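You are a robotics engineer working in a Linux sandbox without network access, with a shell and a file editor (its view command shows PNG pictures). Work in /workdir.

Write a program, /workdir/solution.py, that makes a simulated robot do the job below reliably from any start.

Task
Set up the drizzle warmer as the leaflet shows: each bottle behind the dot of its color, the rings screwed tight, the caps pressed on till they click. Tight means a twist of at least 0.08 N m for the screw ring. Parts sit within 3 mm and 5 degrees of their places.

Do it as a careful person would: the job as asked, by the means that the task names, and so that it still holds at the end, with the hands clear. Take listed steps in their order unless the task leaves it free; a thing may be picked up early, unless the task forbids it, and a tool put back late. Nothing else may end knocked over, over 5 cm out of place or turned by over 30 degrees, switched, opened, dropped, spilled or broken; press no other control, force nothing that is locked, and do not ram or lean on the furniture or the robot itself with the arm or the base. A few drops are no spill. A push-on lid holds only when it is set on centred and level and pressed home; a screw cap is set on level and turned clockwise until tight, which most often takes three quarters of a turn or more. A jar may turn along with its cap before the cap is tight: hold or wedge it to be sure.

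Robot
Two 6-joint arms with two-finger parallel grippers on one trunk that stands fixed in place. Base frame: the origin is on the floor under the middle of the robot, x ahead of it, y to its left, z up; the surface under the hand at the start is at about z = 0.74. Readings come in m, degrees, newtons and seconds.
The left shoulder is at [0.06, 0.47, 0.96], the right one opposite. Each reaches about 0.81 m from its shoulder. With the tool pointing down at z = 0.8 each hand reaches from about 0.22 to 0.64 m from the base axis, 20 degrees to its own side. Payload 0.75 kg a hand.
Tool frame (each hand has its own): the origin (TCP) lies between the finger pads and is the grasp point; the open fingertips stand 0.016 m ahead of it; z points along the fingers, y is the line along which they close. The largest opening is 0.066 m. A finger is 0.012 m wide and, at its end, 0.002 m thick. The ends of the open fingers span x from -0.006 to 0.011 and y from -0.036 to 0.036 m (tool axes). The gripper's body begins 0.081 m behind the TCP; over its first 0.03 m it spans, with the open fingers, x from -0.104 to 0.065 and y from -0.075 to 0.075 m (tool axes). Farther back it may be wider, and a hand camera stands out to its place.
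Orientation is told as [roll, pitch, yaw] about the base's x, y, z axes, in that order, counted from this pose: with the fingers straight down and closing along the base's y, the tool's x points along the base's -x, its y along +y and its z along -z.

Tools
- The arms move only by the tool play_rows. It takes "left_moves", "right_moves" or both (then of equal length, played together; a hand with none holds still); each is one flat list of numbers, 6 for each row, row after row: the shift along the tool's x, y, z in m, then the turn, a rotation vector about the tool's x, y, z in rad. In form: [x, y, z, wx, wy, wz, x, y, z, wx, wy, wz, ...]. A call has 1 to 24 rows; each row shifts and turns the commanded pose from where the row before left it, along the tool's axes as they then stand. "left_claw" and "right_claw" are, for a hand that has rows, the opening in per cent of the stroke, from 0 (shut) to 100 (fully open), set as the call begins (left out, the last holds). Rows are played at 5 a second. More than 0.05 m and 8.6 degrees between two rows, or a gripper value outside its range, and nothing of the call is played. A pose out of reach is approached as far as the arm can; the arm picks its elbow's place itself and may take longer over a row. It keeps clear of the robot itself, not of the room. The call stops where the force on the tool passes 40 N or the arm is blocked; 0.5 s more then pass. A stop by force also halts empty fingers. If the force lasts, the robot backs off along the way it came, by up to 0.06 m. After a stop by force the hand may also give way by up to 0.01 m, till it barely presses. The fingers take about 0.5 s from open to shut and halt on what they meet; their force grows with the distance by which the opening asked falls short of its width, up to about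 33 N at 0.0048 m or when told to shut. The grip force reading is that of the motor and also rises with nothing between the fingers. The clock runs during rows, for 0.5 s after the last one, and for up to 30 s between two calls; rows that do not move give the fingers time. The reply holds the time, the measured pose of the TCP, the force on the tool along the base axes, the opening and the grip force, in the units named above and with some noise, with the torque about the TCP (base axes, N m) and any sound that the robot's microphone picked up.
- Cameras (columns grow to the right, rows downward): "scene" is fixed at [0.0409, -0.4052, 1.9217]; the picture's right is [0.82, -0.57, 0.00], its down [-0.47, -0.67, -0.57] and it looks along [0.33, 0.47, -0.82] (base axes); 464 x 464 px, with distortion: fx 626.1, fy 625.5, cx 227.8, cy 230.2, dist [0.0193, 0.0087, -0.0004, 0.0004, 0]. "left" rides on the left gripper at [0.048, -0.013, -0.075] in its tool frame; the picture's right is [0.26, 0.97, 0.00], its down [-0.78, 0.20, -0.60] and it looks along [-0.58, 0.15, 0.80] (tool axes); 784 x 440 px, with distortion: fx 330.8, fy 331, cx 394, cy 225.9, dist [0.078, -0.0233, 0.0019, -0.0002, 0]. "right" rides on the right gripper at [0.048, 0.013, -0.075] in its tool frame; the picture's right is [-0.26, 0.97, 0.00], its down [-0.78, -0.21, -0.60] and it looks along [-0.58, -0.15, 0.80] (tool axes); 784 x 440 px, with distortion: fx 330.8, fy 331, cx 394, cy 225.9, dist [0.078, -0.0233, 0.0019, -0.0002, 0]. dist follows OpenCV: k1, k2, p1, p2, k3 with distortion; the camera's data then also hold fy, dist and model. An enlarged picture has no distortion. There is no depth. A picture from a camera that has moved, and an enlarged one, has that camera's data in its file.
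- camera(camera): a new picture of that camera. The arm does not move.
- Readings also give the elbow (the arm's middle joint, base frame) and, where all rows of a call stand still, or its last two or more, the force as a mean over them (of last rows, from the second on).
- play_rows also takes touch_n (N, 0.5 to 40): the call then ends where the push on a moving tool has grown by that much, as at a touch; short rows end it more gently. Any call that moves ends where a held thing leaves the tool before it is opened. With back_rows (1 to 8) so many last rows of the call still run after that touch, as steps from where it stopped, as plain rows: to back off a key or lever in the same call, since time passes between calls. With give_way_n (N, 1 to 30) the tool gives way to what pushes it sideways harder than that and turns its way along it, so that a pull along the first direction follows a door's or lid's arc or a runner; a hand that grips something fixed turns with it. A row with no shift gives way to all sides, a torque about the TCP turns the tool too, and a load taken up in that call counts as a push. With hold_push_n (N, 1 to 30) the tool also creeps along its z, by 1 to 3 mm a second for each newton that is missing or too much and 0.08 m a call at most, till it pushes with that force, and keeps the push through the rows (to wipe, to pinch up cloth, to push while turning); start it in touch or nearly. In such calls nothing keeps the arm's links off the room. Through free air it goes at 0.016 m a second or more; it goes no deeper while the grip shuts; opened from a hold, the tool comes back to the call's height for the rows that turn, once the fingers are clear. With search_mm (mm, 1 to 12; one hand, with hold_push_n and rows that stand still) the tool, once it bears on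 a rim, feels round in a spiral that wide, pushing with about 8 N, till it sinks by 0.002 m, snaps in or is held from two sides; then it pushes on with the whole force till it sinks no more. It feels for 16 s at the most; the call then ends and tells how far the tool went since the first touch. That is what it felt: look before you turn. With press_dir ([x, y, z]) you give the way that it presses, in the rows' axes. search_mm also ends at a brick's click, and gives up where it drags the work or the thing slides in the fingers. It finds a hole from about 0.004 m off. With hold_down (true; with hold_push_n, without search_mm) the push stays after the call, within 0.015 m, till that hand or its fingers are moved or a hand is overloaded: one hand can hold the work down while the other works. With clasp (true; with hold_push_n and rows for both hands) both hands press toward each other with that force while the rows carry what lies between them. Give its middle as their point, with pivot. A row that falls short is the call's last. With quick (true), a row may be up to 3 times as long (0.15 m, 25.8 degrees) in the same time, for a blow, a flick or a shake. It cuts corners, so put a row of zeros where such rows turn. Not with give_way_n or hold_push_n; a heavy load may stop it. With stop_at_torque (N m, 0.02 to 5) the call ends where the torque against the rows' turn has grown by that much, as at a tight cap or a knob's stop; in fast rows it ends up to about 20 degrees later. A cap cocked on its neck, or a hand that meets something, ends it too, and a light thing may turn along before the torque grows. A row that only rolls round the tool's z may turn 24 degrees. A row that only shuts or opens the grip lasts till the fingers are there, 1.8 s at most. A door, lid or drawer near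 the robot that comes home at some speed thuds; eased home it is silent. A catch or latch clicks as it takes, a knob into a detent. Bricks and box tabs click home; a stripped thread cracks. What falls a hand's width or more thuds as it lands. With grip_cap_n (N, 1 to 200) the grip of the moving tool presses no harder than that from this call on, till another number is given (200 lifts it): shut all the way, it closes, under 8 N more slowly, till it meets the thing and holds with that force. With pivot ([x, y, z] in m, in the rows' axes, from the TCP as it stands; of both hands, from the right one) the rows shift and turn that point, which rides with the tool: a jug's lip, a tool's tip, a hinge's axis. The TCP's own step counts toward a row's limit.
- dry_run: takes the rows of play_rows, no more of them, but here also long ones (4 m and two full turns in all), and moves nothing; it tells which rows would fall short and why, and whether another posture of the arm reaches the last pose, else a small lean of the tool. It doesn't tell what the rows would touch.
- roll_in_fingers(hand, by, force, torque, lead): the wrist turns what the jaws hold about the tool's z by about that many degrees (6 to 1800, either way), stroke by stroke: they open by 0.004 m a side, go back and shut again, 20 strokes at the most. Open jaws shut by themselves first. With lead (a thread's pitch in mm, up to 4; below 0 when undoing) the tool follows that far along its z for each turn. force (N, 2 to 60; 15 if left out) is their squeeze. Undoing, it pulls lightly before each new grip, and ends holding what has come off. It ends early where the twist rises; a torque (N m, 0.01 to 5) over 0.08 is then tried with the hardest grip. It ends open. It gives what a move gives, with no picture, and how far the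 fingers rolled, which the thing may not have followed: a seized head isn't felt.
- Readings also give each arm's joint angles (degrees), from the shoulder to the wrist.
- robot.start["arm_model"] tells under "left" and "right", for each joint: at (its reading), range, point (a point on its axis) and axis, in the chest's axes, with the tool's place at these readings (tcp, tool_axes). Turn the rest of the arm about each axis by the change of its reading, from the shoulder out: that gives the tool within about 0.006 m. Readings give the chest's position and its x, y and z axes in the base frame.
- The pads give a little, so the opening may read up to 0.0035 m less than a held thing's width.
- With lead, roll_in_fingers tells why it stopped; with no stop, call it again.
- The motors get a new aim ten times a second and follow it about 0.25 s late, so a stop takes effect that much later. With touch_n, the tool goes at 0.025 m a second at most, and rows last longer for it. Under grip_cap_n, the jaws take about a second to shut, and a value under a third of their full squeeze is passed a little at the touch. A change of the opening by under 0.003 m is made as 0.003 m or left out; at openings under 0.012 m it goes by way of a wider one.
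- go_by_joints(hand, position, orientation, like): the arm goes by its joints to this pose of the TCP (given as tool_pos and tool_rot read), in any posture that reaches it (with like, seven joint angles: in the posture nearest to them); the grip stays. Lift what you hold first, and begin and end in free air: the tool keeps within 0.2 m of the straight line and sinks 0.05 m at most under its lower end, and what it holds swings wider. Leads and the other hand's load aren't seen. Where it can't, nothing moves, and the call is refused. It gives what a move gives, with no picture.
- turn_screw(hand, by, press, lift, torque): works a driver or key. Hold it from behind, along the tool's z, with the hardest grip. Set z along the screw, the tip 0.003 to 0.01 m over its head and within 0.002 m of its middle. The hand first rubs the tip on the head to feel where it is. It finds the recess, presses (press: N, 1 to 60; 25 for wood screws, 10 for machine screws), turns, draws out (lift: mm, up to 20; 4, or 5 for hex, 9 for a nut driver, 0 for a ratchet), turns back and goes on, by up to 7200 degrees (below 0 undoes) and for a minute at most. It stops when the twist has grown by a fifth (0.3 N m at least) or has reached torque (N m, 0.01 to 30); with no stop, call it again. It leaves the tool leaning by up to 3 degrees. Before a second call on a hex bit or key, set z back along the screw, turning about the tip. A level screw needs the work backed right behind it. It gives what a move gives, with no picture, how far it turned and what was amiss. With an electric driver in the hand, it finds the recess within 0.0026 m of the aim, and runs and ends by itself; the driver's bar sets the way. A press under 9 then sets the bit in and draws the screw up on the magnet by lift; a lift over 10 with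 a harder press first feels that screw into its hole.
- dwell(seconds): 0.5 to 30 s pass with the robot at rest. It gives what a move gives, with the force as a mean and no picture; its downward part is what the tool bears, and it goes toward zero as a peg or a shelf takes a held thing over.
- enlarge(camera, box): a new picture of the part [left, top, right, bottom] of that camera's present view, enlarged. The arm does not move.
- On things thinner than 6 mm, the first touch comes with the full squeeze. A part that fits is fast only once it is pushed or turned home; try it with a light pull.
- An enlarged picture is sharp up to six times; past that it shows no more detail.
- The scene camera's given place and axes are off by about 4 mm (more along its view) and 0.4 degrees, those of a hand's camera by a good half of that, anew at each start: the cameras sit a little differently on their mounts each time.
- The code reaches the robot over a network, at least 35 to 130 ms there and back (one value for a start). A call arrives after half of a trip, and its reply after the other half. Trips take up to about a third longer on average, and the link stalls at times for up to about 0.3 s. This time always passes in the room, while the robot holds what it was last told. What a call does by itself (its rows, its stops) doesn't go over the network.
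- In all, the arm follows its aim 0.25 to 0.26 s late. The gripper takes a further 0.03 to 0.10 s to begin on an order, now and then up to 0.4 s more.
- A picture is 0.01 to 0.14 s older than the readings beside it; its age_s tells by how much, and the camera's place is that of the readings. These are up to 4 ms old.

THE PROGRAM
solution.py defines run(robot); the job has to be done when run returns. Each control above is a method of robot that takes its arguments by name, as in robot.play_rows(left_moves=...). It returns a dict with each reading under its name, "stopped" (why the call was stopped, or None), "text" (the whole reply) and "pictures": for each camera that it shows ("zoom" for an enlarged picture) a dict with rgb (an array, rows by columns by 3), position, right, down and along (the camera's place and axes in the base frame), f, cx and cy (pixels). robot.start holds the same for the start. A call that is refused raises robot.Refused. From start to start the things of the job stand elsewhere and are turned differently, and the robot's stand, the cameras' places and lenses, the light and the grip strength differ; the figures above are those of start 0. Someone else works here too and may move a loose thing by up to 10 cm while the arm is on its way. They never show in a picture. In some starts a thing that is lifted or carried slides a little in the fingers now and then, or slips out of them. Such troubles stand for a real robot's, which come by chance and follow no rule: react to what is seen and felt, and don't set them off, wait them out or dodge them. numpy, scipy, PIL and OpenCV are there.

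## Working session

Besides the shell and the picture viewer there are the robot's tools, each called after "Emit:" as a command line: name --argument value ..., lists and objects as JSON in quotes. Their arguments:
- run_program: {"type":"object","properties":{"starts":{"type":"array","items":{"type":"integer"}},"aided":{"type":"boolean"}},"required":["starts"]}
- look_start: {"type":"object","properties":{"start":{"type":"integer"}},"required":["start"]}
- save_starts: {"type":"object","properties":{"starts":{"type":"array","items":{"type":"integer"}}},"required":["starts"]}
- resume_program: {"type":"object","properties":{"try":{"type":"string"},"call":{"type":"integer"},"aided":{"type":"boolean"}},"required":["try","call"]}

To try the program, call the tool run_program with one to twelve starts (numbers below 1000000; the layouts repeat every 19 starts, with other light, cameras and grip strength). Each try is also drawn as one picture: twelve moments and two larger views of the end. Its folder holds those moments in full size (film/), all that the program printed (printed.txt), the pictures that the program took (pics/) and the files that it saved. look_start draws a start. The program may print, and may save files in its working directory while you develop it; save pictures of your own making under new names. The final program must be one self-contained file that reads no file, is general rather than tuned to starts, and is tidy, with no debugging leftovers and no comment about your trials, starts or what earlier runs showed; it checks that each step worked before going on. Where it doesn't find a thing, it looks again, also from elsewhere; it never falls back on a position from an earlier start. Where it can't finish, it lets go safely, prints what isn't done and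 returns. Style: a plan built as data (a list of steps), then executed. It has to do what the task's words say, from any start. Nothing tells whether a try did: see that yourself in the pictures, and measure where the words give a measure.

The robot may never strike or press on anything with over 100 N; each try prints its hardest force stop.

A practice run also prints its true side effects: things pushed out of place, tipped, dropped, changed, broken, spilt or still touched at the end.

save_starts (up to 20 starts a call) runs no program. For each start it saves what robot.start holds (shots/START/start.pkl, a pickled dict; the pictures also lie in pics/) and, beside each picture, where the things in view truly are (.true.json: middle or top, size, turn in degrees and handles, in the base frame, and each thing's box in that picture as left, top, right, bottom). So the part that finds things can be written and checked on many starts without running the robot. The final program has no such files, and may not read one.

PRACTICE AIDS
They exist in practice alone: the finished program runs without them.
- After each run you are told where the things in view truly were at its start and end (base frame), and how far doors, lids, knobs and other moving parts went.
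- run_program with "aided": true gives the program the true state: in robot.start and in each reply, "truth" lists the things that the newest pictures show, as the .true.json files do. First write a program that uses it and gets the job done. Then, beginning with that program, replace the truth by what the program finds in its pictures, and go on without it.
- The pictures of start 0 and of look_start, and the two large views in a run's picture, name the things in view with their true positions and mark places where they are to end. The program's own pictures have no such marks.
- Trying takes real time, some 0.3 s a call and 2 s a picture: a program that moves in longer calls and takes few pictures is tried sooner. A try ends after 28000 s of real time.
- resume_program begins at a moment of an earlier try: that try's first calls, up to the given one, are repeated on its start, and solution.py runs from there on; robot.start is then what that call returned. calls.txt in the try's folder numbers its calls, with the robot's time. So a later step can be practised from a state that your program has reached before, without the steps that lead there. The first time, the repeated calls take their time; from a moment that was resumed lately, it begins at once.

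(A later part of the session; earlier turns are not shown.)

```bash
cd /workdir && cat src/00_head.py src/10_geom.py src/25_view.py src/26_shape.py
```

```text
"""Sets up the drizzle warmer as its leaflet shows.

The arms first calibrate themselves from their own pictures. The plan (see PLAN) is then
worked off step by step; every step looks, acts and checks its result.
Lengths are in metres and angles in radians unless a name or a docstring says otherwise.
"""
import collections
import contextlib
import copy
import functools
import itertools

import cv2
import numpy as np
from scipy import ndimage, sparse
from scipy.spatial import ConvexHull
from scipy.spatial.transform import Rotation

MM = 0.001
DEG = np.pi / 180
X, Y, Z = np.eye(3)
TABLE = 0.74


class Setback(Exception):
    """An attempt did not work out; the step may be tried again."""


# ---------------------------------------------------------------------------------------------
# Frames
# ---------------------------------------------------------------------------------------------

def turn(vector):
    """Rotation matrix of a rotation vector."""
    return cv2.Rodrigues(np.asarray(vector, float))[0]


def rotvec(matrix):
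    return Rotation.from_matrix(matrix).as_rotvec()


def frame(position=(0, 0, 0), axes=np.eye(3)):
    out = np.eye(4)
    out[:3, :3], out[:3, 3] = axes, position
    return out


def flat(x, y, z, yaw=0.0):
    return frame((x, y, z), turn(Z * yaw))


def inverse(pose):
    return frame(-pose[:3, 3] @ pose[:3, :3], pose[:3, :3].T)


def apply(pose, points):
    return np.asarray(points, float) @ pose[:3, :3].T + pose[:3, 3]


def shifted(pose, step):
    return frame(pose[:3, 3] + step, pose[:3, :3])


def nudged(pose, twist):
    """The pose shifted by twist[:3] and turned about its own origin by twist[3:]."""
    return frame(pose[:3, 3] + twist[:3], turn(twist[3:]) @ pose[:3, :3])


def difference(pose, other):
    """The twist that nudges `other` onto `pose`."""
    return np.r_[pose[:3, 3] - other[:3, 3], rotvec(pose[:3, :3] @ other[:3, :3].T)]


def swung(pose, point, vector):
    """The pose turned by a rotation vector about a point."""
    spin = turn(vector)
    return frame(point + spin @ (pose[:3, 3] - point), spin @ pose[:3, :3])


def norm(vector):
    return float(np.linalg.norm(vector))


def unit(vectors):
    return vectors / np.maximum(np.linalg.norm(vectors, axis=-1, keepdims=True), 1e-12)


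def wrap(angle, period=2 * np.pi):
    return (angle + period / 2) % period - period / 2


def heading(vector):
    return np.arctan2(vector[1], vector[0])


def yaw_of(pose):
    return heading(pose[:3, 0])


def lean_of(pose):
    """Angle between the pose's z axis and the vertical."""
    return np.arccos(np.clip(pose[2, 2], -1, 1))


DOWN = np.diag([-1.0, 1.0, -1.0])


def hand_pose(position, yaw, tilt=0.0):
    """Tool pose that faces `yaw` and points `tilt` forward of straight down."""
    return frame(position, turn(Z * yaw) @ turn(-Y * tilt) @ DOWN)


# ---------------------------------------------------------------------------------------------
# Pictures
# ---------------------------------------------------------------------------------------------

class View:
    """A picture with its lens and the calibrated pose of its camera."""

    def __init__(self, picture, arm=None):
        self.rgb = np.ascontiguousarray(picture["rgb"], np.uint8)
        self.size = np.array(self.rgb.shape[1::-1])
        self.focal = np.array([picture["f"], picture.get("fy", picture["f"])])
        self.centre = np.array([picture["cx"], picture["cy"]])
        self.bend = np.array(picture.get("dist", np.zeros(5)), float)
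        self.arm, self.cache = arm, {}
        if arm:
            self.joints, self.opening = arm.q.copy(), arm.opening
            self.pose, self.tool = arm.camera_pose(arm.q, arm.errors), arm.here
        else:
            self.tool = None
            self.pose = frame(picture["position"],
                              np.array([picture[k] for k in ("right", "down", "along")]).T)

    @property
    def eye(self):
        return self.pose[:3, 3]

    def pixels(self, local):
        """Pixels of points given in the camera's frame."""
        spot = local[..., :2] / np.maximum(local[..., 2:], 0.005)
        x, y = spot[..., 0], spot[..., 1]
        k1, k2, p1, p2, _ = self.bend
        square = np.minimum(x * x + y * y, 2.2)
        skew = np.stack([2 * p1 * x * y + p2 * (square + 2 * x * x),
                         p1 * (square + 2 * y * y) + 2 * p2 * x * y], -1)
        return (spot * (1 + k1 * square + k2 * square ** 2)[..., None] + skew) * self.focal + self.centre

    def project(self, points):
        return self.pixels((np.asarray(points) - self.eye) @ self.pose[:3, :3])

    def normalised(self, pixels):
        lens = np.array([[self.focal[0], 0, self.centre[0]], [0, self.focal[1], self.centre[1]], [0, 0, 1]])
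        spots = np.asarray(pixels, float).reshape(-1, 1, 2)
        return cv2.undistortPointsIter(spots, lens, self.bend, None, None, (3, 20, 1e-8))[:, 0]

    def rays(self, pixels):
        spots = self.normalised(pixels)
        return unit(np.c_[spots, np.ones(len(spots))]) @ self.pose[:3, :3].T

    def at_height(self, pixels, height):
        rays = self.rays(pixels)
        return self.eye + rays * ((height - self.eye[2]) / np.minimum(rays[:, 2:], -0.02))

    def scale(self, point):
        """Pixels per metre at a point."""
        return self.focal[0] / max((point - self.eye) @ self.pose[:3, 2], 0.02)

    def shows(self, points, border=0):
        spots = self.project(points)
        ahead = (np.asarray(points) - self.eye) @ self.pose[:3, 2] > 0.02
        return ahead & np.all((spots > border) & (spots < self.size - 1 - border), axis=-1)

    def behind_fingers(self, points, margin=0.8 * MM):
        """Whether a finger of the camera's own hand stands between points and the lens."""
        hidden = np.zeros(len(points), bool)
        if self.tool is None:
            return hidden
        for side, planes in itertools.product((1, -1), FINGER_PLANES):
            ends = apply(inverse(self.tool), np.vstack([self.eye, points])) * [1, side, 1] - Y * self.opening / 2
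            heights = ends @ planes[:, :3].T + planes[:, 3] - margin
            rise = heights[1:] - heights[0]
            crossing = -heights[0] / np.where(abs(rise) < 1e-9, 1e-9, rise)
            enters = np.where(rise < 0, crossing, 0).max(1)
            leaves = np.where(rise >= 0, crossing, 1).min(1)
            hidden |= np.maximum(enters, 0) < np.minimum(leaves, 1)
        return hidden

    @property
    def fingers(self):
        """Mask of the pixels that the camera's own fingers cover, or nearly."""
        if "fingers" not in self.cache:
            grid = np.stack(np.meshgrid(*(np.arange(2, n, 4) for n in self.size)), -1)
            hidden = self.behind_fingers(self.eye + self.rays(grid), 2.5 * MM).reshape(grid.shape[:2])
            self.cache["fingers"] = cv2.resize(hidden.astype(np.uint8), tuple(self.size), interpolation=0) > 0
        return self.cache["fingers"]

    @property
    def colours(self):
        """The logarithm of the slightly smoothed picture."""
        if "colours" not in self.cache:
            self.cache["colours"] = np.log(cv2.GaussianBlur(self.rgb.astype(np.float32), (0, 0), 0.8) + 12)
        return self.cache["colours"]

    def colours_at(self, points):
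        u, v = np.clip(np.rint(self.project(points)), 0, self.size - 1).astype(int).T
        return self.colours[v, u]

    @property
    def faint(self):
        """Contrast per pixel at which an edge begins to stand out of this picture's grain."""
        if "faint" not in self.cache:
            smooth = np.log(cv2.GaussianBlur(self.rgb.astype(np.float32), (0, 0), 1.0) + 20)
            grain = np.linalg.norm(np.diff(smooth[::3], axis=1), axis=2)
            self.cache["faint"] = 0.008 + 1.5 * float(np.percentile(grain, 35))
        return self.cache["faint"]


# ---------------------------------------------------------------------------------------------
# Shapes, and fitting their outlines to pictures
# ---------------------------------------------------------------------------------------------

# How the colour changes across an edge, going outward; ANY takes every change.
ANY, LIGHT_IN, DARK_IN, PURPLE_IN, RED_IN = range(5)
CUES = unit(np.array([[0, 0, 0], [-1, -1, -1], [1, 1, 1], [-1, 2, -1], [-2, 1, 1.0]])).astype(np.float32)
BINS = 16
AROUND = (np.arange(97) + 0.5) * 2 * np.pi / 96
MARCH = np.cumsum(0.6 * MM * 1.13 ** np.arange(28))


class Loft:
    """A stack of circles (z, radius) or rounded boxes (z, half x, half y, radius), given in mm.

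    `rims` and `limbs` name the levels and the side bands whose edges show, each with its cue.
    """

    def __init__(self, levels, at=(0, 0), hollow=False, rims=None, limbs=None):
        rows = [row if len(row) == 4 else (row[0], row[1], row[1], row[1]) for row in levels]
        self.levels, self.at = np.array(rows, float) * MM, np.array([*at, 0.0]) * MM
        self.hollow, self.rims, self.limbs = hollow, rims or {}, limbs or {}

    def rim(self, level, angles):
        """Points of a level whose outward directions have these angles."""
        z, half_x, half_y, radius = self.levels[level]
        out = np.c_[np.cos(angles), np.sin(angles), np.zeros(len(angles))]
        return self.at + np.sign(out) * [half_x - radius, half_y - radius, 0] + out * radius + Z * z, out

    def surface(self, spacing):
        """Points all over the side walls."""
        z = self.levels[:, 0]
        heights = np.unique(np.r_[z, np.arange(z[0], z[-1], 2 * spacing)])
        rims = np.array([self.evenly(level, spacing, self.levels[:, 1:3].max(0).sum() * 4)[0] for level in range(len(z))])
        return np.array([[np.interp(heights, z, column) for column in line.T] for line in rims.transpose(1, 0, 2)]
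                        ).transpose(0, 2, 1).reshape(-1, 3)

    def evenly(self, level, spacing, length=None):
        """Evenly spaced points round a level, and their outward directions."""
        points, out = self.rim(level, AROUND)
        way = np.r_[0, np.cumsum(np.linalg.norm(np.diff(points, axis=0), axis=1))]
        stops = np.linspace(0, way[-1], max(12, int((length or way[-1]) / spacing)), endpoint=False)
        points, out = (np.stack([np.interp(stops, way, c) for c in a.T], 1) for a in (points, out))
        return points, unit(out)

    def contains(self, points, slack):
        """Whether points lie more than `slack` inside the side walls."""
        local, z = points - self.at, self.levels[:, 0]
        half_x, half_y, radius = (np.interp(local[..., 2], z, self.levels[:, k]) for k in (1, 2, 3))
        dx, dy = abs(local[..., 0]) - half_x + radius, abs(local[..., 1]) - half_y + radius
        gap = np.hypot(np.maximum(dx, 0), np.maximum(dy, 0)) + np.minimum(np.maximum(dx, dy), 0) - radius
        return (gap < -slack) & (local[..., 2] > z[0] + slack) & (local[..., 2] < z[-1] - slack)

    def edges(self, eye, spacing):
        """Samples of the edges seen from `eye`, as (points, tangents, outward directions, cue)."""
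        for level, cue in self.rims.items():
            points, out = self.evenly(level, spacing)
            yield points, np.cross(Z, out), out, cue
        for band, cue in self.limbs.items():
            (low, out), (high, _) = self.rim(band, AROUND), self.rim(band + 1, AROUND)
            facing = (np.cross(np.cross(Z, out), high - low) * (eye - low)).sum(1)
            for k in np.nonzero(facing[:-1] * facing[1:] < 0)[0]:
                share = facing[k] / (facing[k] - facing[k + 1])
                angle = AROUND[k:k + 1] + share * (AROUND[1] - AROUND[0])
                (start, normal), (end, _) = self.rim(band, angle), self.rim(band + 1, angle)
                yield (*line_samples(start[0], end[0], normal[0], spacing), cue)


def line_samples(start, end, outward, spacing):
    count = max(2, int(norm(end - start) / spacing))
    points = start + (np.arange(count)[:, None] + 0.5) / count * (end - start)
    return points, np.tile(unit(end - start), (count, 1)), np.tile(outward, (count, 1))


class Shape:
    """A solid made of lofts, less the hollow ones."""

    def __init__(self, *lofts):
        self.lofts = lofts
        solid = [loft for loft in lofts if not loft.hollow]
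        self.height = max(loft.levels[:, 0].max() for loft in solid)
        self.half = np.max([loft.levels[:, 1:3].max(0) + abs(loft.at[:2]) for loft in solid], axis=0)
        self.radius = max(norm(self.half - solid[0].levels[0, 3]) + solid[0].levels[0, 3], self.half.max())
        self.long = self.radius > 0.1
        self.surface = np.vstack([loft.surface(2.5 * MM) for loft in solid])

    def contains(self, points, slack=0.15 * MM):
        inside = np.any([loft.contains(points, slack) for loft in self.lofts if not loft.hollow], axis=0)
        for loft in self.lofts:
            if loft.hollow:
                inside &= ~loft.contains(points, -slack)
        return inside

    def hides(self, points, eye, slack=0.15 * MM):
        """Whether the solid stands between points and the eye (both in its own frame)."""
        ways = unit(eye - points)
        reach = norm([self.radius, self.height / 2])
        first = np.maximum(((Z * self.height / 2 - points) * ways).sum(1) - reach, 0)
        steps = np.r_[MARCH, np.linspace(0, 2 * reach, 30)[1:]]
        return self.contains(points[:, None] + ways[:, None] * (first[:, None] + steps)[..., None], slack).any(1)

    def edges(self, eye, spacing):
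        return [edge for loft in self.lofts for edge in loft.edges(eye, spacing)]


class Outline:
    """The samples of a posed shape's edges that one view shows."""

    def __init__(self, shape, pose, view, others=(), pixels=6.0):
        eye = apply(inverse(pose), view.eye)
        edges = shape.edges(eye, max(pixels / view.scale(pose[:3, 3]), shape.radius / 45))
        points, tangents, outward = (np.vstack([edge[k] for edge in edges]) for k in range(3))
        cues = np.concatenate([np.full(len(edge[0]), edge[3]) for edge in edges])
        facing = ~shape.hides(points, eye)
        points = apply(pose, points)
        spots = view.project(points)
        along = unit(view.project(points + 1e-4 * tangents @ pose[:3, :3].T) - spots)
        normals = np.c_[-along[:, 1], along[:, 0]]
        out = ((view.project(points + 1e-4 * outward @ pose[:3, :3].T) - spots) * normals).sum(1)
        shown = facing & view.shows(points, 4)
        if shape is not FINGERTIPS:
            shown &= ~view.behind_fingers(points)
        for other, place in others:
            if shown.any():
                shown[shown] = ~other.hides(apply(inverse(place), points[shown]),
                                            apply(inverse(place), view.eye), -0.7 * MM)
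        self.view, self.share = view, shown.sum() / max(facing.sum(), 1)
        self.points, self.spots, self.cues = points[shown], spots[shown], cues[shown]
        self.normals = (normals * np.where(out < 0, -1, 1)[:, None])[shown]
        self.crosswise = shape.long & (abs(outward[shown, 0]) > 0.9)

    def slopes(self, origin, freedom):
        """Pixel motion of every sample for each column of `freedom` (twists about `origin`)."""
        moves = freedom[:3].T[:, None] + np.cross(freedom[3:].T[:, None], self.points - origin)
        return (self.view.project(self.points + 0.01 * moves) - self.spots).transpose(1, 2, 0) / 0.01

    def nearest_edges(self, reach=4):
        """Distance along each normal to the best edge near the sample, and that edge's clearness."""
        steps = np.arange(-reach - 3, reach + 3.1, 0.5)
        along = self.normals[:, ::-1] * [-1, 1]
        grid = (self.spots[:, None] + steps[:, None] * self.normals[:, None]).astype(np.float32)
        colours = self.view.rgb.astype(np.float32)
        lines = np.mean([cv2.remap(colours, grid + (k * along[:, None]).astype(np.float32), None,
                                   cv2.INTER_LINEAR, borderMode=cv2.BORDER_REPLICATE)
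                         for k in (-2, -1, 0, 1, 2)], axis=0)
        change = 2 * ndimage.gaussian_filter1d(lines, 1.6, axis=1, order=1) / (lines.mean(1, keepdims=True) + 20)
        strength = np.where((self.cues == ANY)[:, None], np.linalg.norm(change, axis=2),
                            np.einsum("nkc,nc->nk", change, CUES[self.cues]))
        before, here, after = strength[:, :-2], strength[:, 1:-1], strength[:, 2:]
        peaks = np.where((here >= before) & (here > after), clearness(here, self.view), 0)
        best = (peaks * np.exp(-0.5 * (steps[1:-1] / (0.6 * reach)) ** 2)).argmax(1)
        a, b, c, clear = (values[np.arange(len(best)), best] for values in (before, here, after, peaks))
        return steps[1:-1][best] + 0.25 * np.clip((c - a) / np.maximum(2 * b - a - c, 1e-6), -1, 1), clear


def clearness(strength, view):
    """Maps an edge's contrast per pixel to 0..1."""
    power = np.maximum(strength, 0) ** 2
    return power / (power + view.faint ** 2)


@functools.lru_cache(12)
def edge_directions(view, cue, shrink):
    """For every direction, how clearly an edge of this cue lies at each pixel."""
    small = cv2.resize(view.rgb, None, fx=1 / shrink, fy=1 / shrink, interpolation=cv2.INTER_AREA)
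    smooth = np.log(cv2.GaussianBlur(small.astype(np.float32), (0, 0), 0.9) + 20)
    dx, dy = (cv2.Sobel(smooth, cv2.CV_32F, i, 1 - i, scale=0.125) for i in (1, 0))
    if cue == ANY:
        xx, xy, yy = (dx * dx).sum(2), (dx * dy).sum(2), (dy * dy).sum(2)
        size, angle = np.sqrt(xx + yy), 0.5 * np.arctan2(2 * xy, xx - yy)
    else:
        size, angle = cv2.cartToPolar(dx @ CUES[cue], dy @ CUES[cue])
    clear = 255 * clearness(size, view) * (0.4 + 0.6 * size / (cv2.dilate(size, np.ones((3, 3))) + 1e-6))
    agree = (np.cos(angle - k * np.float32(2 * np.pi / BINS)) for k in range(BINS))
    return np.array([(clear * np.square(np.square(a * a * (a > 0) if cue else a * a))).astype(np.uint8) for a in agree])


def edge_maps(view, cue, shrink, slack):
    """Like edge_directions, for edges within `slack` of each pixel."""
    maps, box = edge_directions(view, cue, shrink), (2 * slack + 1,) * 2
    return np.array([cv2.blur(cv2.dilate(m, np.ones(box)), box) for m in maps]) if slack else maps


def search(outlines, origin, freedom):
    """Coarse to fine: the mix of the freedoms that lays most samples on edges."""
    random = np.random.default_rng(0)
    outlines = [o for o in outlines if len(o.points)]
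    slopes = [o.slopes(origin, freedom) for o in outlines]
    sway = np.sqrt(np.vstack([(s ** 2).sum(1) for s in slopes]).mean(0))
    trials = 1.3 * random.normal(size=(3000, len(sway)))
    blur = max(norm(sway) / 7, 1.0)
    for _ in range(5):
        score, count = -0.006 * (trials ** 2).sum(1), sum(min(len(o.points), 160) for o in outlines)
        for outline, slope in zip(outlines, slopes):
            some = np.linspace(0, len(slope) - 1, min(len(slope), 160)).astype(int)
            shrink = 2 if outline.view.focal[0] > 600 or blur > 3 else 1
            bins = np.round(np.arctan2(*outline.normals[some].T[::-1]) * BINS / (2 * np.pi)).astype(int) % BINS
            spots = (outline.spots[some, :, None] + slope[some] @ trials.T + 0.5) / shrink
            for cue in set(outline.cues[some]):
                maps = edge_maps(outline.view, cue, shrink, int(blur / shrink))
                own = outline.cues[some] == cue
                u, v = (np.clip(spots[own, k], 0, maps.shape[2 - k] - 1).astype(int) for k in (0, 1))
                score += maps[bins[own, None], v, u].sum(0) / (255.0 * count)
        best = trials[np.argsort(-score)[:60]]
        jitter = np.minimum(0.8 * blur / np.maximum(sway, 1e-6), 0.4)
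        trials = np.vstack([best, np.repeat(best, 24, 0) + jitter * random.normal(size=(1440, len(sway)))])
        blur = max(blur * 0.55, 0.7)
    return best[0]


class Fit:
    """A shape fitted to views, starting from `pose` and free along the 1-sigma twists in `freedom`.

    `support` is the share of the shown outline that lies on edges; a long shape's ends have to agree too.
    `share` tells how much of the outline shows.
    """

    def __init__(self, shape, pose, views, freedom, others=(), coarse=True):
        self.pose, self.support, self.share = pose, 0.0, 0.0
        origin, state = pose[:3, 3], np.zeros(freedom.shape[1])
        for reach in ([None] if coarse else []) + [4, 3, 2, 2]:
            self.outlines = [o for o in (Outline(shape, self.pose, v, others) for v in views) if len(o.points)]
            if sum(len(o.points) for o in self.outlines) < 12:
                self.support = 0.0
                return
            if reach is None:
                state = search(self.outlines, origin, freedom)
            else:
                state = self.refined(state, freedom, reach)
            self.pose = nudged(pose, freedom @ state)
        self.share = max(o.share for o in self.outlines)

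    def refined(self, state, freedom, reach):
        slope = np.vstack([np.einsum("nak,na->nk", o.slopes(self.pose[:3, 3], freedom), o.normals)
                           for o in self.outlines])
        gap, clear = np.hstack([o.nearest_edges(reach) for o in self.outlines])
        near = np.concatenate([np.full(len(o.points), np.hypot(0.7, 0.1 * MM * o.view.scale(self.pose[:3, 3])))
                               for o in self.outlines])
        change = np.zeros(len(state))
        for _ in range(4):
            agree = clear / (1 + ((gap - slope @ change) / near) ** 2) ** 2
            weight = agree / near ** 2 * min(1, 60 / len(gap))
            normal = slope.T @ (slope * weight[:, None]) + np.eye(len(state))
            change = np.linalg.solve(normal, slope.T @ (weight * gap) - state)
        match = clear / (1 + ((gap - slope @ change) / (1.5 * near)) ** 4)
        crosswise = match[np.concatenate([o.crosswise for o in self.outlines])]
        self.support = float(min(match.mean(), 2 * crosswise.mean() if len(crosswise) > 5 else 1))
        self.covariance = freedom @ np.linalg.inv(normal) @ freedom.T
        return state + change


def freedoms(shift=(0, 0, 0), spin=(0, 0, 0), axes=np.eye(3), lever=(0, 0, 0)):
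    """Twists along and about `axes` (mm, degrees); `lever` leads from the turns' centre to the origin."""
    shifts = [np.r_[axis * size * MM, 0, 0, 0] for axis, size in zip(axes.T, shift) if size]
    spins = [np.r_[np.cross(axis, lever), axis] * size * DEG for axis, size in zip(axes.T, spin) if size]
    return np.array(shifts + spins).T
```

```bash
cd /workdir && cat src/45_map.py src/46_find.py src/50_terrain.py
```

```text
# ---------------------------------------------------------------------------------------------
# Maps of the table, pieced together from many views
# ---------------------------------------------------------------------------------------------

TINT_AXES = unit(np.array([[-1, 2, -1], [1, 0, -1.0]]))


class Grid:
    """Square cells over a patch of the table; rows run along y, columns along x."""

    def __init__(self, low, high, cell):
        self.low, self.cell = np.array(low[:2], float), cell
        self.size = np.ceil((np.array(high[:2]) - self.low) / (8 * cell)).astype(int) * 8
        self.shape = tuple(self.size[::-1])
        self.floor = self.points(TABLE)

    def points(self, height, stride=1):
        x, y = (low + (np.arange(0, n, stride) + (stride - 1) / 2) * self.cell for low, n in zip(self.low, self.size))
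        return np.stack(np.broadcast_arrays(x, y[:, None], height), -1)

    def cells(self, points):
        """Row and column of points, clipped to the grid."""
        index = np.clip(np.rint((points[..., :2] - self.low) / self.cell).astype(int), 0, self.size - 1)
        return index[..., 1], index[..., 0]

    def under(self, thing, margin):
        """Mask of the cells that a thing covers."""
        reach = thing.kind.shape.radius + thing.kind.shape.height / 2 + margin
        (top, bottom), (left, right) = self.cells(thing.middle + np.array([[-reach], [reach]]))
        mask, window = np.zeros(self.shape, bool), np.s_[top:bottom + 1, left:right + 1]
        mask[window] = thing.covers(self.floor[window], margin)
        return mask

    def grown(self, mask, margin):
        """A mask grown by a margin, or shrunk by a negative one."""
        if margin < 0:
            return ~self.grown(~mask, -margin)
        return cv2.distanceTransform((~mask).astype(np.uint8), cv2.DIST_L2, 5) * self.cell <= margin

    def warp(self, view, image, height):
        """An image of the view laid on a level plane, and how well the view sees each cell."""
        coarse = self.points(height, 4)
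        away = view.eye - coarse
        span = np.linalg.norm(away, axis=-1)
        weight = np.clip(3 * away[..., 2] / span - 1.5, 0, 1) * np.minimum(view.focal[0] / span / 1000, 2) ** 2
        spots, weight = (cv2.resize(a.astype(np.float32), tuple(self.size))
                         for a in (view.project(coarse), weight * view.shows(coarse, 6)))
        clear = cv2.remap((~view.fingers).astype(np.uint8), spots, None, cv2.INTER_NEAREST)
        return cv2.remap(image, spots, None, cv2.INTER_LINEAR), weight * cv2.erode(clear, np.ones((5, 5)))


def edge_field(views, grid, height):
    """Edges that lie at this height in all views, as complex numbers: clearness and doubled direction."""
    field, total = np.zeros(grid.shape, np.complex64), np.full(grid.shape, 0.3, np.float32)
    add = np.ones((1, 3), np.float32)
    for view in views:
        image, weight = grid.warp(view, view.colours, height)
        dx, dy = (cv2.Sobel(image, cv2.CV_32F, i, 1 - i, scale=0.125 * MM / grid.cell) for i in (1, 0))
        xx, xy, yy = (cv2.transform(product, add) for product in (dx * dx, dx * dy, dy * dy))
        power = xx + yy
        sharp = weight * power / (cv2.dilate(power, np.ones((5, 5))) + 1e-9) / (power + (1.5 * view.faint) ** 2)
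        field += (xx - yy) * sharp + 2j * (xy * sharp)
        total += weight
    return field / total


def tints(view):
    """Every pixel's colour without its brightness."""
    colours = view.colours
    return colours - colours.mean(2, keepdims=True)


def table_tint(views):
    """The commonest tint on the table's plane in these views."""
    grid = Grid((0.3, -0.25), (0.6, 0.6), 4 * MM)
    seen = np.vstack([image[weight > 0.1] for image, weight in (grid.warp(v, tints(v), TABLE) for v in views)])[::7]
    trials = seen[::len(seen) // 60]
    tint = max(trials, key=lambda t: (np.linalg.norm(seen - t, axis=1) < 0.04).sum())
    return np.median(seen[np.linalg.norm(seen - tint, axis=1) < 0.06], axis=0)


def bare_pixels(view):
    """1 where a picture shows smooth, table-coloured surface."""
    if "bare" not in view.cache:
        blur = max(1.0, view.focal[0] / 400)
        smooth = cv2.GaussianBlur(view.colours, (0, 0), blur)
        odd = np.linalg.norm((smooth - view.arm.table_tint) @ TINT_AXES.T / [0.055, 0.09], axis=2)
        rough = abs(smooth - cv2.GaussianBlur(smooth, (0, 0), 2 * blur)).max(2)
        bare = (odd < 1) & (cv2.blur(rough, (5, 5)) < 0.025)
        view.cache["bare"] = bare.astype(np.float32)
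    return view.cache["bare"]


def bare_map(views, grid, things=()):
    """How bare each cell of the table looks where the things do not hide it, and how well it is seen."""
    total, weights = 0, np.float32(1e-6)
    for view in views:
        layers = np.dstack([bare_pixels(view), np.ones(view.rgb.shape[:2], np.float32)])
        for thing in things:
            points = apply(thing.pose, thing.kind.shape.surface[::3])
            if view.shows(points).any():
                corners = cv2.convexHull(np.clip(view.project(points), -2000, 3000).astype(np.int32))
                cv2.fillConvexPoly(layers, corners, (0, 0))
                cv2.polylines(layers, [corners], True, (0, 0), 4 + int(3 * MM * view.scale(thing.middle)))
        image, weight = grid.warp(view, layers, TABLE)
        total, weights = total + image[..., 0] * weight, weights + image[..., 1] * weight
    return total / weights, weights




# ---------------------------------------------------------------------------------------------
# Finding things
# ---------------------------------------------------------------------------------------------

SEEN = 0.62


class Thing:
    """A part of the kit.

    `support` tells how well its outline was seen, `slot` which dot it belongs to, `seat` where it is being put.
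    """

    def __init__(self, kind, pose, support=1.0):
        self.kind, self.pose, self.support = kind, pose, support
        self.slot, self.seat, self.placed, self.lost = None, None, False, False

    @property
    def points(self):
        return apply(self.pose, self.kind.shape.surface)

    @property
    def middle(self):
        return apply(self.pose, Z * self.kind.shape.height / 2)

    @property
    def solid(self):
        return self.kind.shape, self.pose

    @property
    def at_rest(self):
        """Whether it lies flat on the table."""
        return any(abs(self.pose[2, 2] - rest[2, 2]) < 0.03 and abs(self.pose[2, 3] - TABLE - rest[2, 3]) < 3 * MM
                   for rest in self.kind.rests)

    def shown_by(self, fit):
        """Whether a fit shows the thing; a weak one counts only right where the thing is expected."""
        return fit.support > self.kind.sure * (SEEN if norm((fit.pose - self.pose)[:3, 3]) < 3.5 * MM else 0.85)

    def covers(self, points, margin=0.0):
        """Whether points lie over the thing's bounding box, grown by a margin."""
        shape, offset = self.kind.shape, (np.asarray(points) - self.middle) * [1, 1, 0]
        if lean_of(self.pose) % np.pi < 20 * DEG and not self.kind.period:
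            return np.linalg.norm(offset, axis=-1) < shape.radius + margin
        return np.all(abs(offset @ self.pose[:3, :3]) < np.r_[shape.half, shape.height / 2] + margin, axis=-1)


def best_views(views, point, count, steep=0.0):
    """The views that show a point largest and most steeply."""
    def worth(view):
        shown = view.shows(point, 10) and not view.behind_fingers(point[None])[0]
        rise = unit(view.eye - point)[2]
        return shown * (rise > steep) * min(view.scale(point), 3000) * rise ** 2
    return [view for view in sorted(views, key=worth, reverse=True)[:count] if worth(view) > 0]


def on_table(thing, shift):
    """Freedoms of a thing that rests on the table, `shift` mm from where it is thought to be."""
    shape, standing = thing.kind.shape, abs(thing.pose[2, 2]) > 0.9
    spin = 0 if standing and not thing.kind.period else 0.08 * shift / max(shape.radius, shape.height / 2)
    return freedoms((shift, shift, 0.3), (0, 0, spin), lever=-thing.pose[:3, 2] * shape.height / 2)


def anyhow(thing, shift):
    """Freedoms of a thing that may lie in any way, `shift` mm from where it is thought to be."""
    shape, axes = thing.kind.shape, thing.pose[:3, :3]
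    levers = np.hypot([shape.half[1], shape.half[0], shape.half[0]], shape.height / 4)
    spins = shift * MM / DEG / levers * [1, 1, bool(thing.kind.period)]
    return freedoms([shift] * 3, spins, axes, -axes[:, 2] * shape.height * (1 if shape.long else 0.5))


def righted(thing, views):
    """A thing's pose; for a cap whose dark mouth shows at the wrong end, that pose turned end for end."""
    if thing.kind.name != "cap":
        return thing.pose
    votes, circle = 0.0, np.c_[np.cos(AROUND), np.sin(AROUND), np.zeros(len(AROUND))][::6]
    for view, (level, way) in itertools.product(views, ((0, -1), (CAP.height, 1))):
        end = apply(thing.pose, Z * level)
        facing = way * unit(view.eye - end) @ thing.pose[:3, 2]
        if facing > 0.35 and view.shows(end, 10) and not view.behind_fingers(end[None])[0]:
            inner, outer = (np.median(view.colours_at(apply(thing.pose, Z * level + circle * radius)).mean(1))
                            for radius in (2 * MM, 5.4 * MM))
            votes += way * facing * min(view.scale(end) / 2000, 1) * (np.clip(outer - inner, 0, 0.6) - 0.3)
    return thing.pose @ frame(Z * CAP.height, turn(Y * np.pi)) if votes > 0.04 else thing.pose


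def solids_round(thing, things):
    """The other things that may hide some of this one."""
    return [other.solid for other in things
            if other is not thing and other.covers(thing.middle, thing.kind.shape.radius + 0.04)]


class Search:
    """Looks for things on a patch of the table by matching their outlines as seen from above."""

    def __init__(self, views, grid):
        self.views, self.grid, self.fields = views, grid, {}
        self.close = grid.cell < MM
        self.bare, self.seen = bare_map(views, grid)
        self.open = grid.grown((self.bare < 0.9) & (self.seen > 0.2), 8 * MM)
        self.ruled_out = np.zeros(grid.shape, bool)

    def rule_out(self, cells):
        self.ruled_out |= cells
        self.open &= ~cells

    def field(self, level, blur):
        if level not in self.fields:
            self.fields[level] = edge_field(self.views, self.grid, TABLE + level * 3 * MM)
        field = self.fields[level] * ~self.ruled_out
        return blur * (cv2.GaussianBlur(field.real, (0, 0), 0.7 * blur) + 1j * cv2.GaussianBlur(field.imag, (0, 0), 0.7 * blur))

    def guesses(self, kind, rest):
        """Yields the poses at which the outline of a kind, resting this way, matches; the best come first."""
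        shape, grid = kind.shape, self.grid
        eye = apply(inverse(rest), [1e-4, 1e-4, 5])
        edges = shape.edges(eye, 1.5 * MM)
        points, tangents = (np.vstack([edge[k] for edge in edges]) for k in (0, 1))
        shown = np.nonzero(~shape.hides(points, eye) & (abs(tangents @ rest[2, :3]) < 0.8))[0]
        shown = shown[np.linspace(0, len(shown) - 1, min(len(shown), 70)).astype(int)]
        points, angles = apply(rest, points[shown]), heading((tangents[shown] @ rest[:3, :3].T).T)
        levels, level = np.unique(np.rint(points[:, 2] / (3 * MM)).astype(int), return_inverse=True)
        stride = 3 if shape.long else 2 if shape.height > 0.05 else 1
        period = kind.period if abs(rest[2, 2]) > 0.9 else 2 * np.pi
        reach = np.linalg.norm(points[:, :2], axis=1).max()
        pad = int(reach / grid.cell) + 2
        fields = np.array([np.pad(self.field(k, stride), pad) for k in levels], np.complex64)
        rows, columns = np.nonzero(self.open[::stride, ::stride])
        centres = (rows * stride + pad) * fields.shape[2] + columns * stride + pad
        yaws = np.linspace(0, period, int(period * reach / (1.5 * (stride + 0.5) * grid.cell)) + 1, endpoint=False)
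        scores = np.zeros((len(yaws), len(centres)), np.float32)
        for score, yaw in zip(scores, yaws):
            steps = np.rint(points @ turn(Z * yaw).T / grid.cell).astype(int)
            for k, (dx, dy, _), angle in zip(level, steps, angles + yaw):
                score -= (fields[k].take(centres + dy * fields.shape[2] + dx) * np.complex64(np.exp(-2j * angle))).real
        best = scores.max(0, initial=0)
        while best.max(initial=0) > 0.02 * len(points):
            k = best.argmax()
            yaw = yaws[scores[:, k].argmax()]
            yield flat(*grid.floor[rows[k] * stride, columns[k] * stride], yaw) @ rest
            near = np.hypot(rows - rows[k], columns - columns[k]) * stride * grid.cell < 0.7 * shape.half.min()
            scores[np.ix_(abs(wrap(yaws - yaw)) < (45 * DEG if self.close else np.inf), near)] = 0
            best[near] = scores[:, near].max(0)

    def tint_share(self, kind, pose):
        """How much of a thing's surface has the colour of its kind."""
        if kind.tint is None:
            return 1.0
        points = apply(pose, kind.shape.surface)
        points = points[points[:, 2] > points[:, 2].max() - 3 * MM]
        shares = []
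        for view in best_views(self.views, points.mean(0), 4):
            tint = view.colours_at(points) - view.arm.table_tint
            tint -= tint.mean(1, keepdims=True)
            shares.append(np.mean((unit(tint) @ kind.tint > 0.93) & (np.linalg.norm(tint, axis=1) > 0.18)))
        return np.median(shares) if shares else 0.0

    def fitted(self, guess, known):
        """The thing that fits the views best near a guess."""
        views, shape = best_views(self.views, guess.middle, 5), guess.kind.shape
        for _ in range(2):
            fit = Fit(shape, guess.pose, views, on_table(guess, 1.5), solids_round(guess, known), shape.long or self.close)
            guess = Thing(guess.kind, righted(Thing(guess.kind, fit.pose), views), fit.support)
            if guess.pose is fit.pose:
                break
        return guess

    def find(self, kind, known, count, rests=None):
        """Up to `count` things of a kind that are not among the known ones, the likeliest first."""
        for thing in known:
            self.rule_out(self.grid.under(thing, 4 * MM))
        fits, guesses = [], [self.guesses(kind, rest) for rest in rests or kind.rests]
        spare = 3 if kind.shape.long or kind.tint is not None and not self.close else 8
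        for _ in range(1 if self.close else 5):
            fits += [self.fitted(Thing(kind, pose), known) for rest in guesses for pose in itertools.islice(rest, count + spare)
                     if self.tint_share(kind, pose) > 0.25]
            found = []
            for thing in sorted(fits, key=lambda thing: -thing.support):
                if not any(other.covers(thing.middle, 3 * MM) for other in found):
                    found.append(thing)
            if sum(thing.support > kind.sure for thing in found) >= count:
                break
        return found[:count]


def straight_edges(view):
    """The rays to both ends of every long straight edge in a picture."""
    grey = cv2.cvtColor(view.rgb, cv2.COLOR_RGB2GRAY)
    ends = cv2.createLineSegmentDetector().detect(grey)[0].reshape(-1, 2, 2)
    u, v = np.clip(ends.mean(1), 0, view.size - 1).astype(int).T
    lengths = np.linalg.norm(ends[:, 0] - ends[:, 1], axis=1) * ~view.fingers[v, u]
    return view.rays(ends[np.argsort(-lengths)[:40]]).reshape(-1, 2, 3)


def poses_on_lines(views, near):
    """Poses with their x axis along an edge that two views may share, low over the table and near a point."""
    lines = []
    for (view, rays), (other, others) in itertools.combinations(zip(views, map(straight_edges, views)), 2):
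        planes = np.cross(others[:, 0], others[:, 1])
        spans = (planes @ (other.eye - view.eye))[:, None, None] / np.einsum("pk,nek->pne", planes, rays)
        lines.extend((view.eye + spans[..., None] * rays).reshape(-1, 2, 3))
    middles, runs = np.mean(lines, axis=1), np.diff(lines, axis=1)[:, 0]
    along = unit(runs)
    across = unit(np.cross(Z, along))
    poses = np.tile(np.eye(4), (len(lines), 1, 1))
    poses[:, :3] = np.stack([along, across, np.cross(along, across), middles], axis=2)
    return poses[(abs(middles[:, 2] - TABLE - 0.065) < 0.065) & (abs(along[:, 2]) < 0.45)
                 & (np.linalg.norm(middles - near, axis=1) < 0.2) & (np.linalg.norm(runs, axis=1) < 0.25)]


def best_matching(poses, samples, views, count):
    """The poses that lay most edge samples (as Shape.edges gives them) on edges; no two are alike."""
    points, tangents, outward, cue = samples
    scores = []
    for some in np.array_split(poses, len(poses) // 2000 + 1):
        at, ahead, out = (np.einsum("pij,nj->pni", some[:, :3, :3], points + 1e-4 * step) + some[:, None, :3, 3]
                          for step in (0, tangents, outward))
        total, seen = 0, len(points) / 2
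        for view in views:
            spots = view.project(at)
            normals = (view.project(ahead) - spots)[..., ::-1] * [-1, 1]
            normals *= np.sign(((view.project(out) - spots) * normals).sum(-1, keepdims=True))
            bins = np.rint(heading(np.moveaxis(normals, -1, 0)) * BINS / (2 * np.pi)).astype(int) % BINS
            u, v = np.moveaxis(np.clip(np.rint(spots), 0, view.size - 1).astype(int), -1, 0)
            shown = view.shows(at, 3) & ~view.fingers[v, u] & (((view.eye - at) * some[:, None, :3, 2]).sum(-1) > 0)
            total, seen = total + (edge_maps(view, cue, 1, 1)[bins, v, u] * shown).sum(1), seen + shown.sum(1)
        scores.extend(total / seen)
    places = np.sort(np.einsum("pij,nj->pni", poses[:, :3], np.c_[points, np.ones(len(points))]), axis=1)
    left, best = np.argsort(scores)[::-1], []
    while len(left) and len(best) < count:
        best.append(poses[left[0]])
        left = left[abs(places[left] - places[left[0]]).max((1, 2)) > 3 * MM]
    return np.array(best).reshape(-1, 4, 4)


def slanted_poses(shape, views, near):
    """Where a long part may lie at any slant: first one side of its rim is matched, then the other, then its ends."""
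    rim = shape.edges(Z, 10 * MM)[0]
    x, y = rim[0][:, :2].T
    side, middle = frame(-rim[0][y.argmax()] * [0, 1, 1]), (abs(x) < 0.06)
    poses = poses_on_lines(views, near) @ side
    poses = np.vstack([poses, poses @ inverse(side) @ flat(0, 0, 0, np.pi) @ side])
    rolls = [inverse(side) @ frame(axes=turn(X * roll * DEG)) @ side for roll in range(-100, 101, 4)]
    slides = [frame(X * step * MM) for step in range(-110, 111, 2)]
    for changes, wanted, count in (([np.eye(4)], middle & (y > 0), 40), (rolls, middle, 12), (slides, abs(y) < 1, 8)):
        poses = (poses[:, None] @ np.array(changes)).reshape(-1, 4, 4)
        poses = best_matching(poses, (*(part[wanted] for part in rim[:3]), rim[3]), views, count)
    return list(poses)
# ---------------------------------------------------------------------------------------------
# Keeping clear of things
# ---------------------------------------------------------------------------------------------

AREA = Grid((0.16, -0.36), (0.8, 0.8), 1.25 * MM)
REACHES = np.array([0, 1, 2, 3, 5, 8, 12, 18, 26])
FAR = REACHES[-1] * AREA.cell


def lattice(*axes):
    return np.array(list(itertools.product(*axes))) * MM


FINGER_POINTS = np.vstack([
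    lattice(np.linspace(np.interp(z, (-71, -48, 16.4), (-31, -24, -0.9)), np.interp(z, (-50, -37, 16.4), (28, 20, 9.4)), 4),
            (np.interp(z, (-48, 16.4), (6, 0)), np.interp(z, (-48, 16.4), (29, 2))), [z])
    for z in (16.4, 13, 9, 4, -2, -9, -17, -26, -36, -47, -58, -70)])
PALM_POINTS = np.vstack([
    lattice((-31, -11, 9, 28), np.linspace(-80, 80, 9), (-72, -100)),
    *[lattice([x], (-24, -14, -4), [z]) for x, z in ((40, -80), (56, -70), (65, -83), (53, -93))],
    lattice(np.linspace(-120, -45, 5), (-35, -12, 12, 35), (-95, -145)),
    lattice((-35, 0, 35), (-35, 35), np.linspace(-120, -225, 5)),
    lattice((-40, 40), [0], np.linspace(-120, -225, 5))])
PALM_PAD, FOREARM_PAD, SWEEP_GAP = 1 * MM, 40 * MM, 16 * MM
STRAY = 0.11
TRUNK_FRONT, TRUNK_HEIGHT = 0.186, 98


def arm_points(arm, poses, opening, load=np.zeros((0, 3))):
    """Points on load, fingers, palm and forearm for every tool pose, and how thickly each is padded."""
    finger = FINGER_POINTS + Y * opening / 2
    hand = np.vstack([load, finger, finger * [1, -1, 1], PALM_POINTS * [1, arm.mirror, 1]])
    wrists, shares = arm.wrist(poses)[:, None], np.linspace(0, 1, 12)[:, None]
    forearm = wrists + shares * (arm.elbow(arm.joints(poses))[:, None] - wrists)
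    pads = np.repeat([0, PALM_PAD, FOREARM_PAD], [len(load) + 2 * len(finger), len(PALM_POINTS), len(shares)])
    return np.hstack([hand @ poses[:, :3, :3].transpose(0, 2, 1) + poses[:, None, :3, 3], forearm]), pads


class Terrain:
    """A map of how high things stand (in mm), from the robot's trunk to the wall on its left.

    A lost thing may lie anywhere near where it was last, and on top of anything there.
    """

    def __init__(self, clutter, things, wall):
        heights, self.wall = clutter.copy(), wall
        heights[AREA.floor[..., 0] < TRUNK_FRONT] = TRUNK_HEIGHT
        for thing in (thing for thing in things if not thing.lost):
            points = thing.points
            tops = np.ceil((points[:, 2] - TABLE) / MM)
            corners = np.rint((points[:, :2] - AREA.low) / AREA.cell * 8).astype(np.int32)
            own = np.zeros_like(heights)
            for top in np.arange(tops.max(), 0, -3)[::-1]:
                cv2.fillConvexPoly(own, cv2.convexHull(corners[tops > top - 3]), int(top), shift=3)
            heights = np.maximum(heights, own)
        strays = np.zeros_like(heights)
        for thing in (thing for thing in things if thing.lost):
            shape, near = thing.kind.shape, thing.covers(AREA.floor, STRAY)
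            strays[near] = np.maximum(strays[near], int(max(shape.height, min(2 * shape.radius, 0.07)) / MM))
        heights, layers = heights + strays, []
        for step in range(1, REACHES[-1] + 1):
            heights = cv2.dilate(heights, cv2.getStructuringElement(cv2.MORPH_CROSS if step % 3 else cv2.MORPH_RECT, (3, 3)))
            if step in REACHES:
                layers.append(heights)
        self.layers = np.stack(layers, -1)

    def gaps(self, points, wall_slack=0.0):
        """Distance from points to the nearest thing; beyond FAR only the height above things counts."""
        rows, columns = AREA.cells(points)
        gaps, tallest = self.wall + wall_slack - points[..., 1], self.layers[rows, columns, -1]
        near = (tallest > 0) & (points[..., 2] < TABLE + tallest * MM + 2 * FAR)
        tops = self.layers[rows[near], columns[near]]
        above = np.maximum(points[near][:, 2:] - TABLE - tops * MM, 0)
        gaps[near] = np.minimum(gaps[near], np.where(tops > 0, np.hypot(REACHES[:-1] * AREA.cell, above), 1).min(1))
        return gaps

    def room(self, arm, poses, opening):
        """For every tool pose, the arm's least clearance; that of the palm counts only half."""
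        points, pads = arm_points(arm, poses, opening)
        points[..., 2] -= np.maximum(pads - PALM_PAD, 0)
        floor = points[..., 2] - TABLE
        floor = np.where(pads > 0, floor, np.where(floor > 0.8 * MM, 1, 0))
        return ((np.minimum(self.gaps(points), floor) - np.minimum(pads, PALM_PAD)) * np.where(pads > 0, 0.55, 1)).min(1)

    def passable(self, arm, poses):
        """Whether the arm, as it is loaded, can sweep through these poses."""
        points, pads = arm_points(arm, poses, arm.opening, *([arm.load.points] if arm.load else []))
        points[..., 2] -= np.maximum(pads - PALM_PAD, 0)
        gaps = np.minimum(self.gaps(points, SWEEP_GAP), points[..., 2] - TABLE)
        return (gaps - np.minimum(pads, PALM_PAD)).min() > SWEEP_GAP
```

```bash
cd /workdir && cat src/40_calib.py; for w in covariance "\.share" "View(" coarse "\.mirror" "\.shut" "\.facing" "\.elbow" "\.seat\b" "\.support =" "\.slot"; do echo "$w: $(grep -c -- "$w" solution.py)"; done
```

```text
# ---------------------------------------------------------------------------------------------
# Self-calibration: joint offsets, sag and camera mounts from features seen in many views
# ---------------------------------------------------------------------------------------------

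VIEW_SCATTER = np.array([0.25 * MM] * 3 + [0.07 * DEG] * 3)
HEIGHT_SCATTER = 0.25 * MM


def features(view):
    """Places (normalised), descriptors and weights of the view's SIFT features."""
    if "features" not in view.cache:
        grey = cv2.cvtColor(view.rgb, cv2.COLOR_RGB2GRAY)
        finder = cv2.SIFT_create(nfeatures=900, contrastThreshold=0.015, enable_precise_upscale=True)
        points, looks = finder.detectAndCompute(grey, (~view.fingers).astype(np.uint8))
        if len(points) < 2:
            return np.zeros((0, 2)), np.zeros((0, 128)), np.zeros(0)
        view.cache["features"] = (view.normalised([p.pt for p in points]),
                                  np.sqrt(looks / looks.sum(1, keepdims=True)),
                                  view.focal[0] / np.maximum(1, np.array([p.size for p in points]) / 4))
    return view.cache["features"]


def matches(first, second, gate):
    """Index pairs of features that look alike and whose rays meet within the angle `gate`."""
    (spots, looks, _), (other_spots, other_looks, _) = features(first), features(second)
    if not len(spots) or not len(other_spots):
        return []
    base = unit(second.eye - first.eye)
    rays, other_rays = (unit(np.c_[s, np.ones(len(s))] @ v.pose[:3, :3].T).astype(np.float32)
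                        for s, v in ((spots, first), (other_spots, second)))
    meeting = abs(unit(np.cross(base, rays)).astype(np.float32) @ other_rays.T) < gate
    meeting &= (rays @ base + gate)[:, None] > other_rays @ base
    gaps = np.sqrt(np.maximum(2 - 2 * (looks @ other_looks.T) * meeting, 0))
    best, two = gaps.argmin(1), np.partition(gaps, 1, axis=1)
    a = np.nonzero((two[:, 0] < np.minimum(0.8 * two[:, 1], 0.5)) & (gaps.argmin(0)[best] == np.arange(len(best))))[0]
    if gate > DEG and len(a) >= 10:
        _, kept = cv2.findEssentialMat(spots[a], other_spots[best[a]], np.eye(3), cv2.RANSAC, 0.99, 0.003, 200)
        a = a[kept[:, 0] > 0] if kept is not None else []
    return [(i, best[i]) for i in a] if len(a) >= (10 if gate > DEG else 4) else []


def triangulate(origins, directions):
    """The point nearest to several rays, and how firmly they fix it."""
    across = np.eye(3) - directions[:, :, None] * directions[:, None, :]
    total = across.sum(0)
    point = np.linalg.solve(total + 1e-9 * np.eye(3), np.einsum("nij,nj->i", across, origins))
    return point, np.linalg.eigvalsh(total)[0]


def feature_tracks(views, gate):
    """Scene points, and their sightings as rows (view, point, x, y, weight)."""
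    found = [features(view) for view in views]
    starts = np.cumsum([0] + [len(f[0]) for f in found])
    links = np.array([(starts[i] + a, starts[j] + b)
                      for i, j in itertools.combinations(range(len(views)), 2)
                      for a, b in matches(views[i], views[j], gate)], int).reshape(-1, 2)
    graph = sparse.coo_matrix((np.ones(len(links)), links.T), shape=(starts[-1],) * 2)
    labels = sparse.csgraph.connected_components(graph, directed=False)[1]
    owner = np.repeat(np.arange(len(views)), np.diff(starts))
    spots, weights = np.vstack([f[0] for f in found]), np.concatenate([f[2] for f in found])
    poses = np.array([view.pose for view in views])
    points, sightings = [], []
    for label in np.nonzero(np.bincount(labels) >= 3)[0]:
        members = np.nonzero(labels == label)[0]
        seen = poses[owner[members]]
        rays = unit(np.einsum("nij,nj->ni", seen[:, :3, :3], np.c_[spots[members], np.ones(len(members))]))
        point, firmness = triangulate(seen[:, :3, 3], rays)
        ahead = ((point - seen[:, :3, 3]) * rays).sum(1).min()
        if len(set(owner[members])) == len(members) and firmness > 0.02 and ahead > 0.08:
            sightings += [(owner[m], len(points), *spots[m], weights[m]) for m in members]
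            points.append(point)
    return np.array(points).reshape(-1, 3), np.array(sightings).reshape(-1, 5)


def numeric_jacobian(function, values, step=1e-6):
    here = function(values)
    return np.array([(function(values + step * e) - here) / step for e in np.eye(len(values))]).T


def adjust_bundle(arms, views, points, sightings, heights=(), slack=1.0):
    """Fits the arms' errors and the scene points together; returns each sighting's miss in pixels.

    The last points have known `heights`; `slack` is how many pixels off the sightings may be at first.
    """
    size, count = len(ERROR_SPREAD), len(views)
    first_view = size * len(arms)
    which, point = sightings[:, 0].astype(int), sightings[:, 1].astype(int)
    rows = np.arange(2 * len(which)).reshape(-1, 2, 1)
    scatter, known = np.zeros((count, 6)), slice(len(points) - len(heights), None)
    stiffness = np.r_[np.tile(ERROR_SPREAD, len(arms)), np.tile(VIEW_SCATTER, count)] ** -2.0

    def block(values, index, width):
        columns = index[:, None, None] * values.shape[2] + np.arange(values.shape[2])
        r, c = np.broadcast_arrays(rows, columns)
        return sparse.csr_matrix((values.ravel(), (r.ravel(), c.ravel())), shape=(rows.size, width))

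    for scale in np.geomspace(slack, 0.4, int(4 * np.log(slack / 0.4))).tolist() + [0.4] * 5:
        spread = np.zeros((6 * count, first_view + 6 * count))
        spread[:, first_view:] = np.eye(6 * count)
        for i, view in enumerate(views):
            arm, at = view.arm, size * arms.index(view.arm)
            model = arm.camera_pose(view.joints, arm.errors)
            view.pose, view.tool = nudged(model, scatter[i]), arm.tool_pose(view.joints, arm.errors)
            spread[6 * i:6 * i + 6, at:at + size] = numeric_jacobian(
                lambda errors: difference(arm.camera_pose(view.joints, errors), model), arm.errors)
        poses = np.array([view.pose for view in views])[which]
        offset = points[point] - poses[:, :3, 3]
        local = np.einsum("nij,ni->nj", poses[:, :3, :3], offset)
        depth = np.maximum(local[:, 2:], 0.03)
        miss = (local[:, :2] / depth - sightings[:, 2:4]) * sightings[:, 4:]
        weight = 1 / np.sqrt(1 + (miss ** 2).sum(1) / scale ** 2) / scale
        slope = np.concatenate([np.eye(2) / depth[:, None], (-local[:, :2] / depth ** 2)[..., None]], 2)
        slope = slope @ poses[:, :3, :3].transpose(0, 2, 1) * (sightings[:, 4] * weight)[:, None, None]
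        by_view = block(np.concatenate([-slope, np.cross(slope, offset[:, None])], 2), which, 6 * count)
        by_point = block(slope, point, 3 * len(points))
        residual = (miss * weight[:, None]).ravel()
        normal = np.tile(100 * np.eye(3), (len(points), 1, 1))
        np.add.at(normal, point, slope.transpose(0, 2, 1) @ slope)
        pull = (by_point.T @ residual).reshape(-1, 3)
        normal[known, 2, 2] += HEIGHT_SCATTER ** -2
        pull[known, 2] += (points[known, 2] - heights) * HEIGHT_SCATTER ** -2
        solve_points = sparse.block_diag(list(np.linalg.inv(normal)), format="csr")
        coupling = by_view.T @ by_point
        reduced = (by_view.T @ by_view - coupling @ solve_points @ coupling.T).toarray()
        gradient = by_view.T @ residual - coupling @ (solve_points @ pull.ravel())
        state = np.r_[np.concatenate([arm.errors for arm in arms]), scatter.ravel()]
        matrix = spread.T @ reduced @ spread + np.diag(stiffness)
        vector = spread.T @ gradient + stiffness * state
        for i, arm in enumerate(arms):
            own = slice(size * i, size * (i + 1))
            tip_slope = numeric_jacobian(arm.fingertip_misses, arm.errors)
            matrix[own, own] += tip_slope.T @ tip_slope
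            vector[own] += tip_slope.T @ arm.fingertip_misses(arm.errors)
        change = -np.linalg.solve(matrix, vector)
        points -= (solve_points @ (pull.ravel() + coupling.T @ (spread @ change))).reshape(-1, 3)
        scatter += change[first_view:].reshape(-1, 6)
        for i, arm in enumerate(arms):
            arm.errors = arm.errors + change[size * i:size * (i + 1)]
    return np.linalg.norm(miss, axis=1)


def landmark_tracks(things, views):
    """Like feature_tracks, for marks on things whose shape is known."""
    points, sightings = [], []
    for thing in things:
        shape, marks = thing.kind.shape, apply(thing.pose, thing.kind.marks)
        lean = 0.3 * (shape.radius > 0.1)
        freedom = freedoms((2, 2, 8 * lean), (lean, lean, 1 if thing.kind.period else 0))
        rows = []
        for view in best_views(views, thing.middle, 12, steep=0.6):
            fit = Fit(shape, thing.pose, [view], freedom, [t.solid for t in things if t is not thing and
                                                           t.covers(thing.middle, 0.1)], coarse=False)
            if fit.support > 0.5 and fit.share > 0.5:
                places = apply(fit.pose, thing.kind.marks)
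                local = apply(inverse(view.pose), places)
                rows += [(views.index(view), len(points) + k, *(local[k, :2] / local[k, 2]), 1.5 * view.focal[0])
                         for k in np.nonzero(view.shows(places) & ~view.behind_fingers(places))[0]]
        points += list(marks)
        sightings += rows
    return np.array(points).reshape(-1, 3), np.array(sightings).reshape(-1, 5)


covariance: 1
\.share: 4
View(: 3
coarse: 6
\.mirror: 2
\.shut: 3
\.facing: 5
\.elbow: 1
\.seat\b: 3
\.support =: 4
\.slot: 3
```

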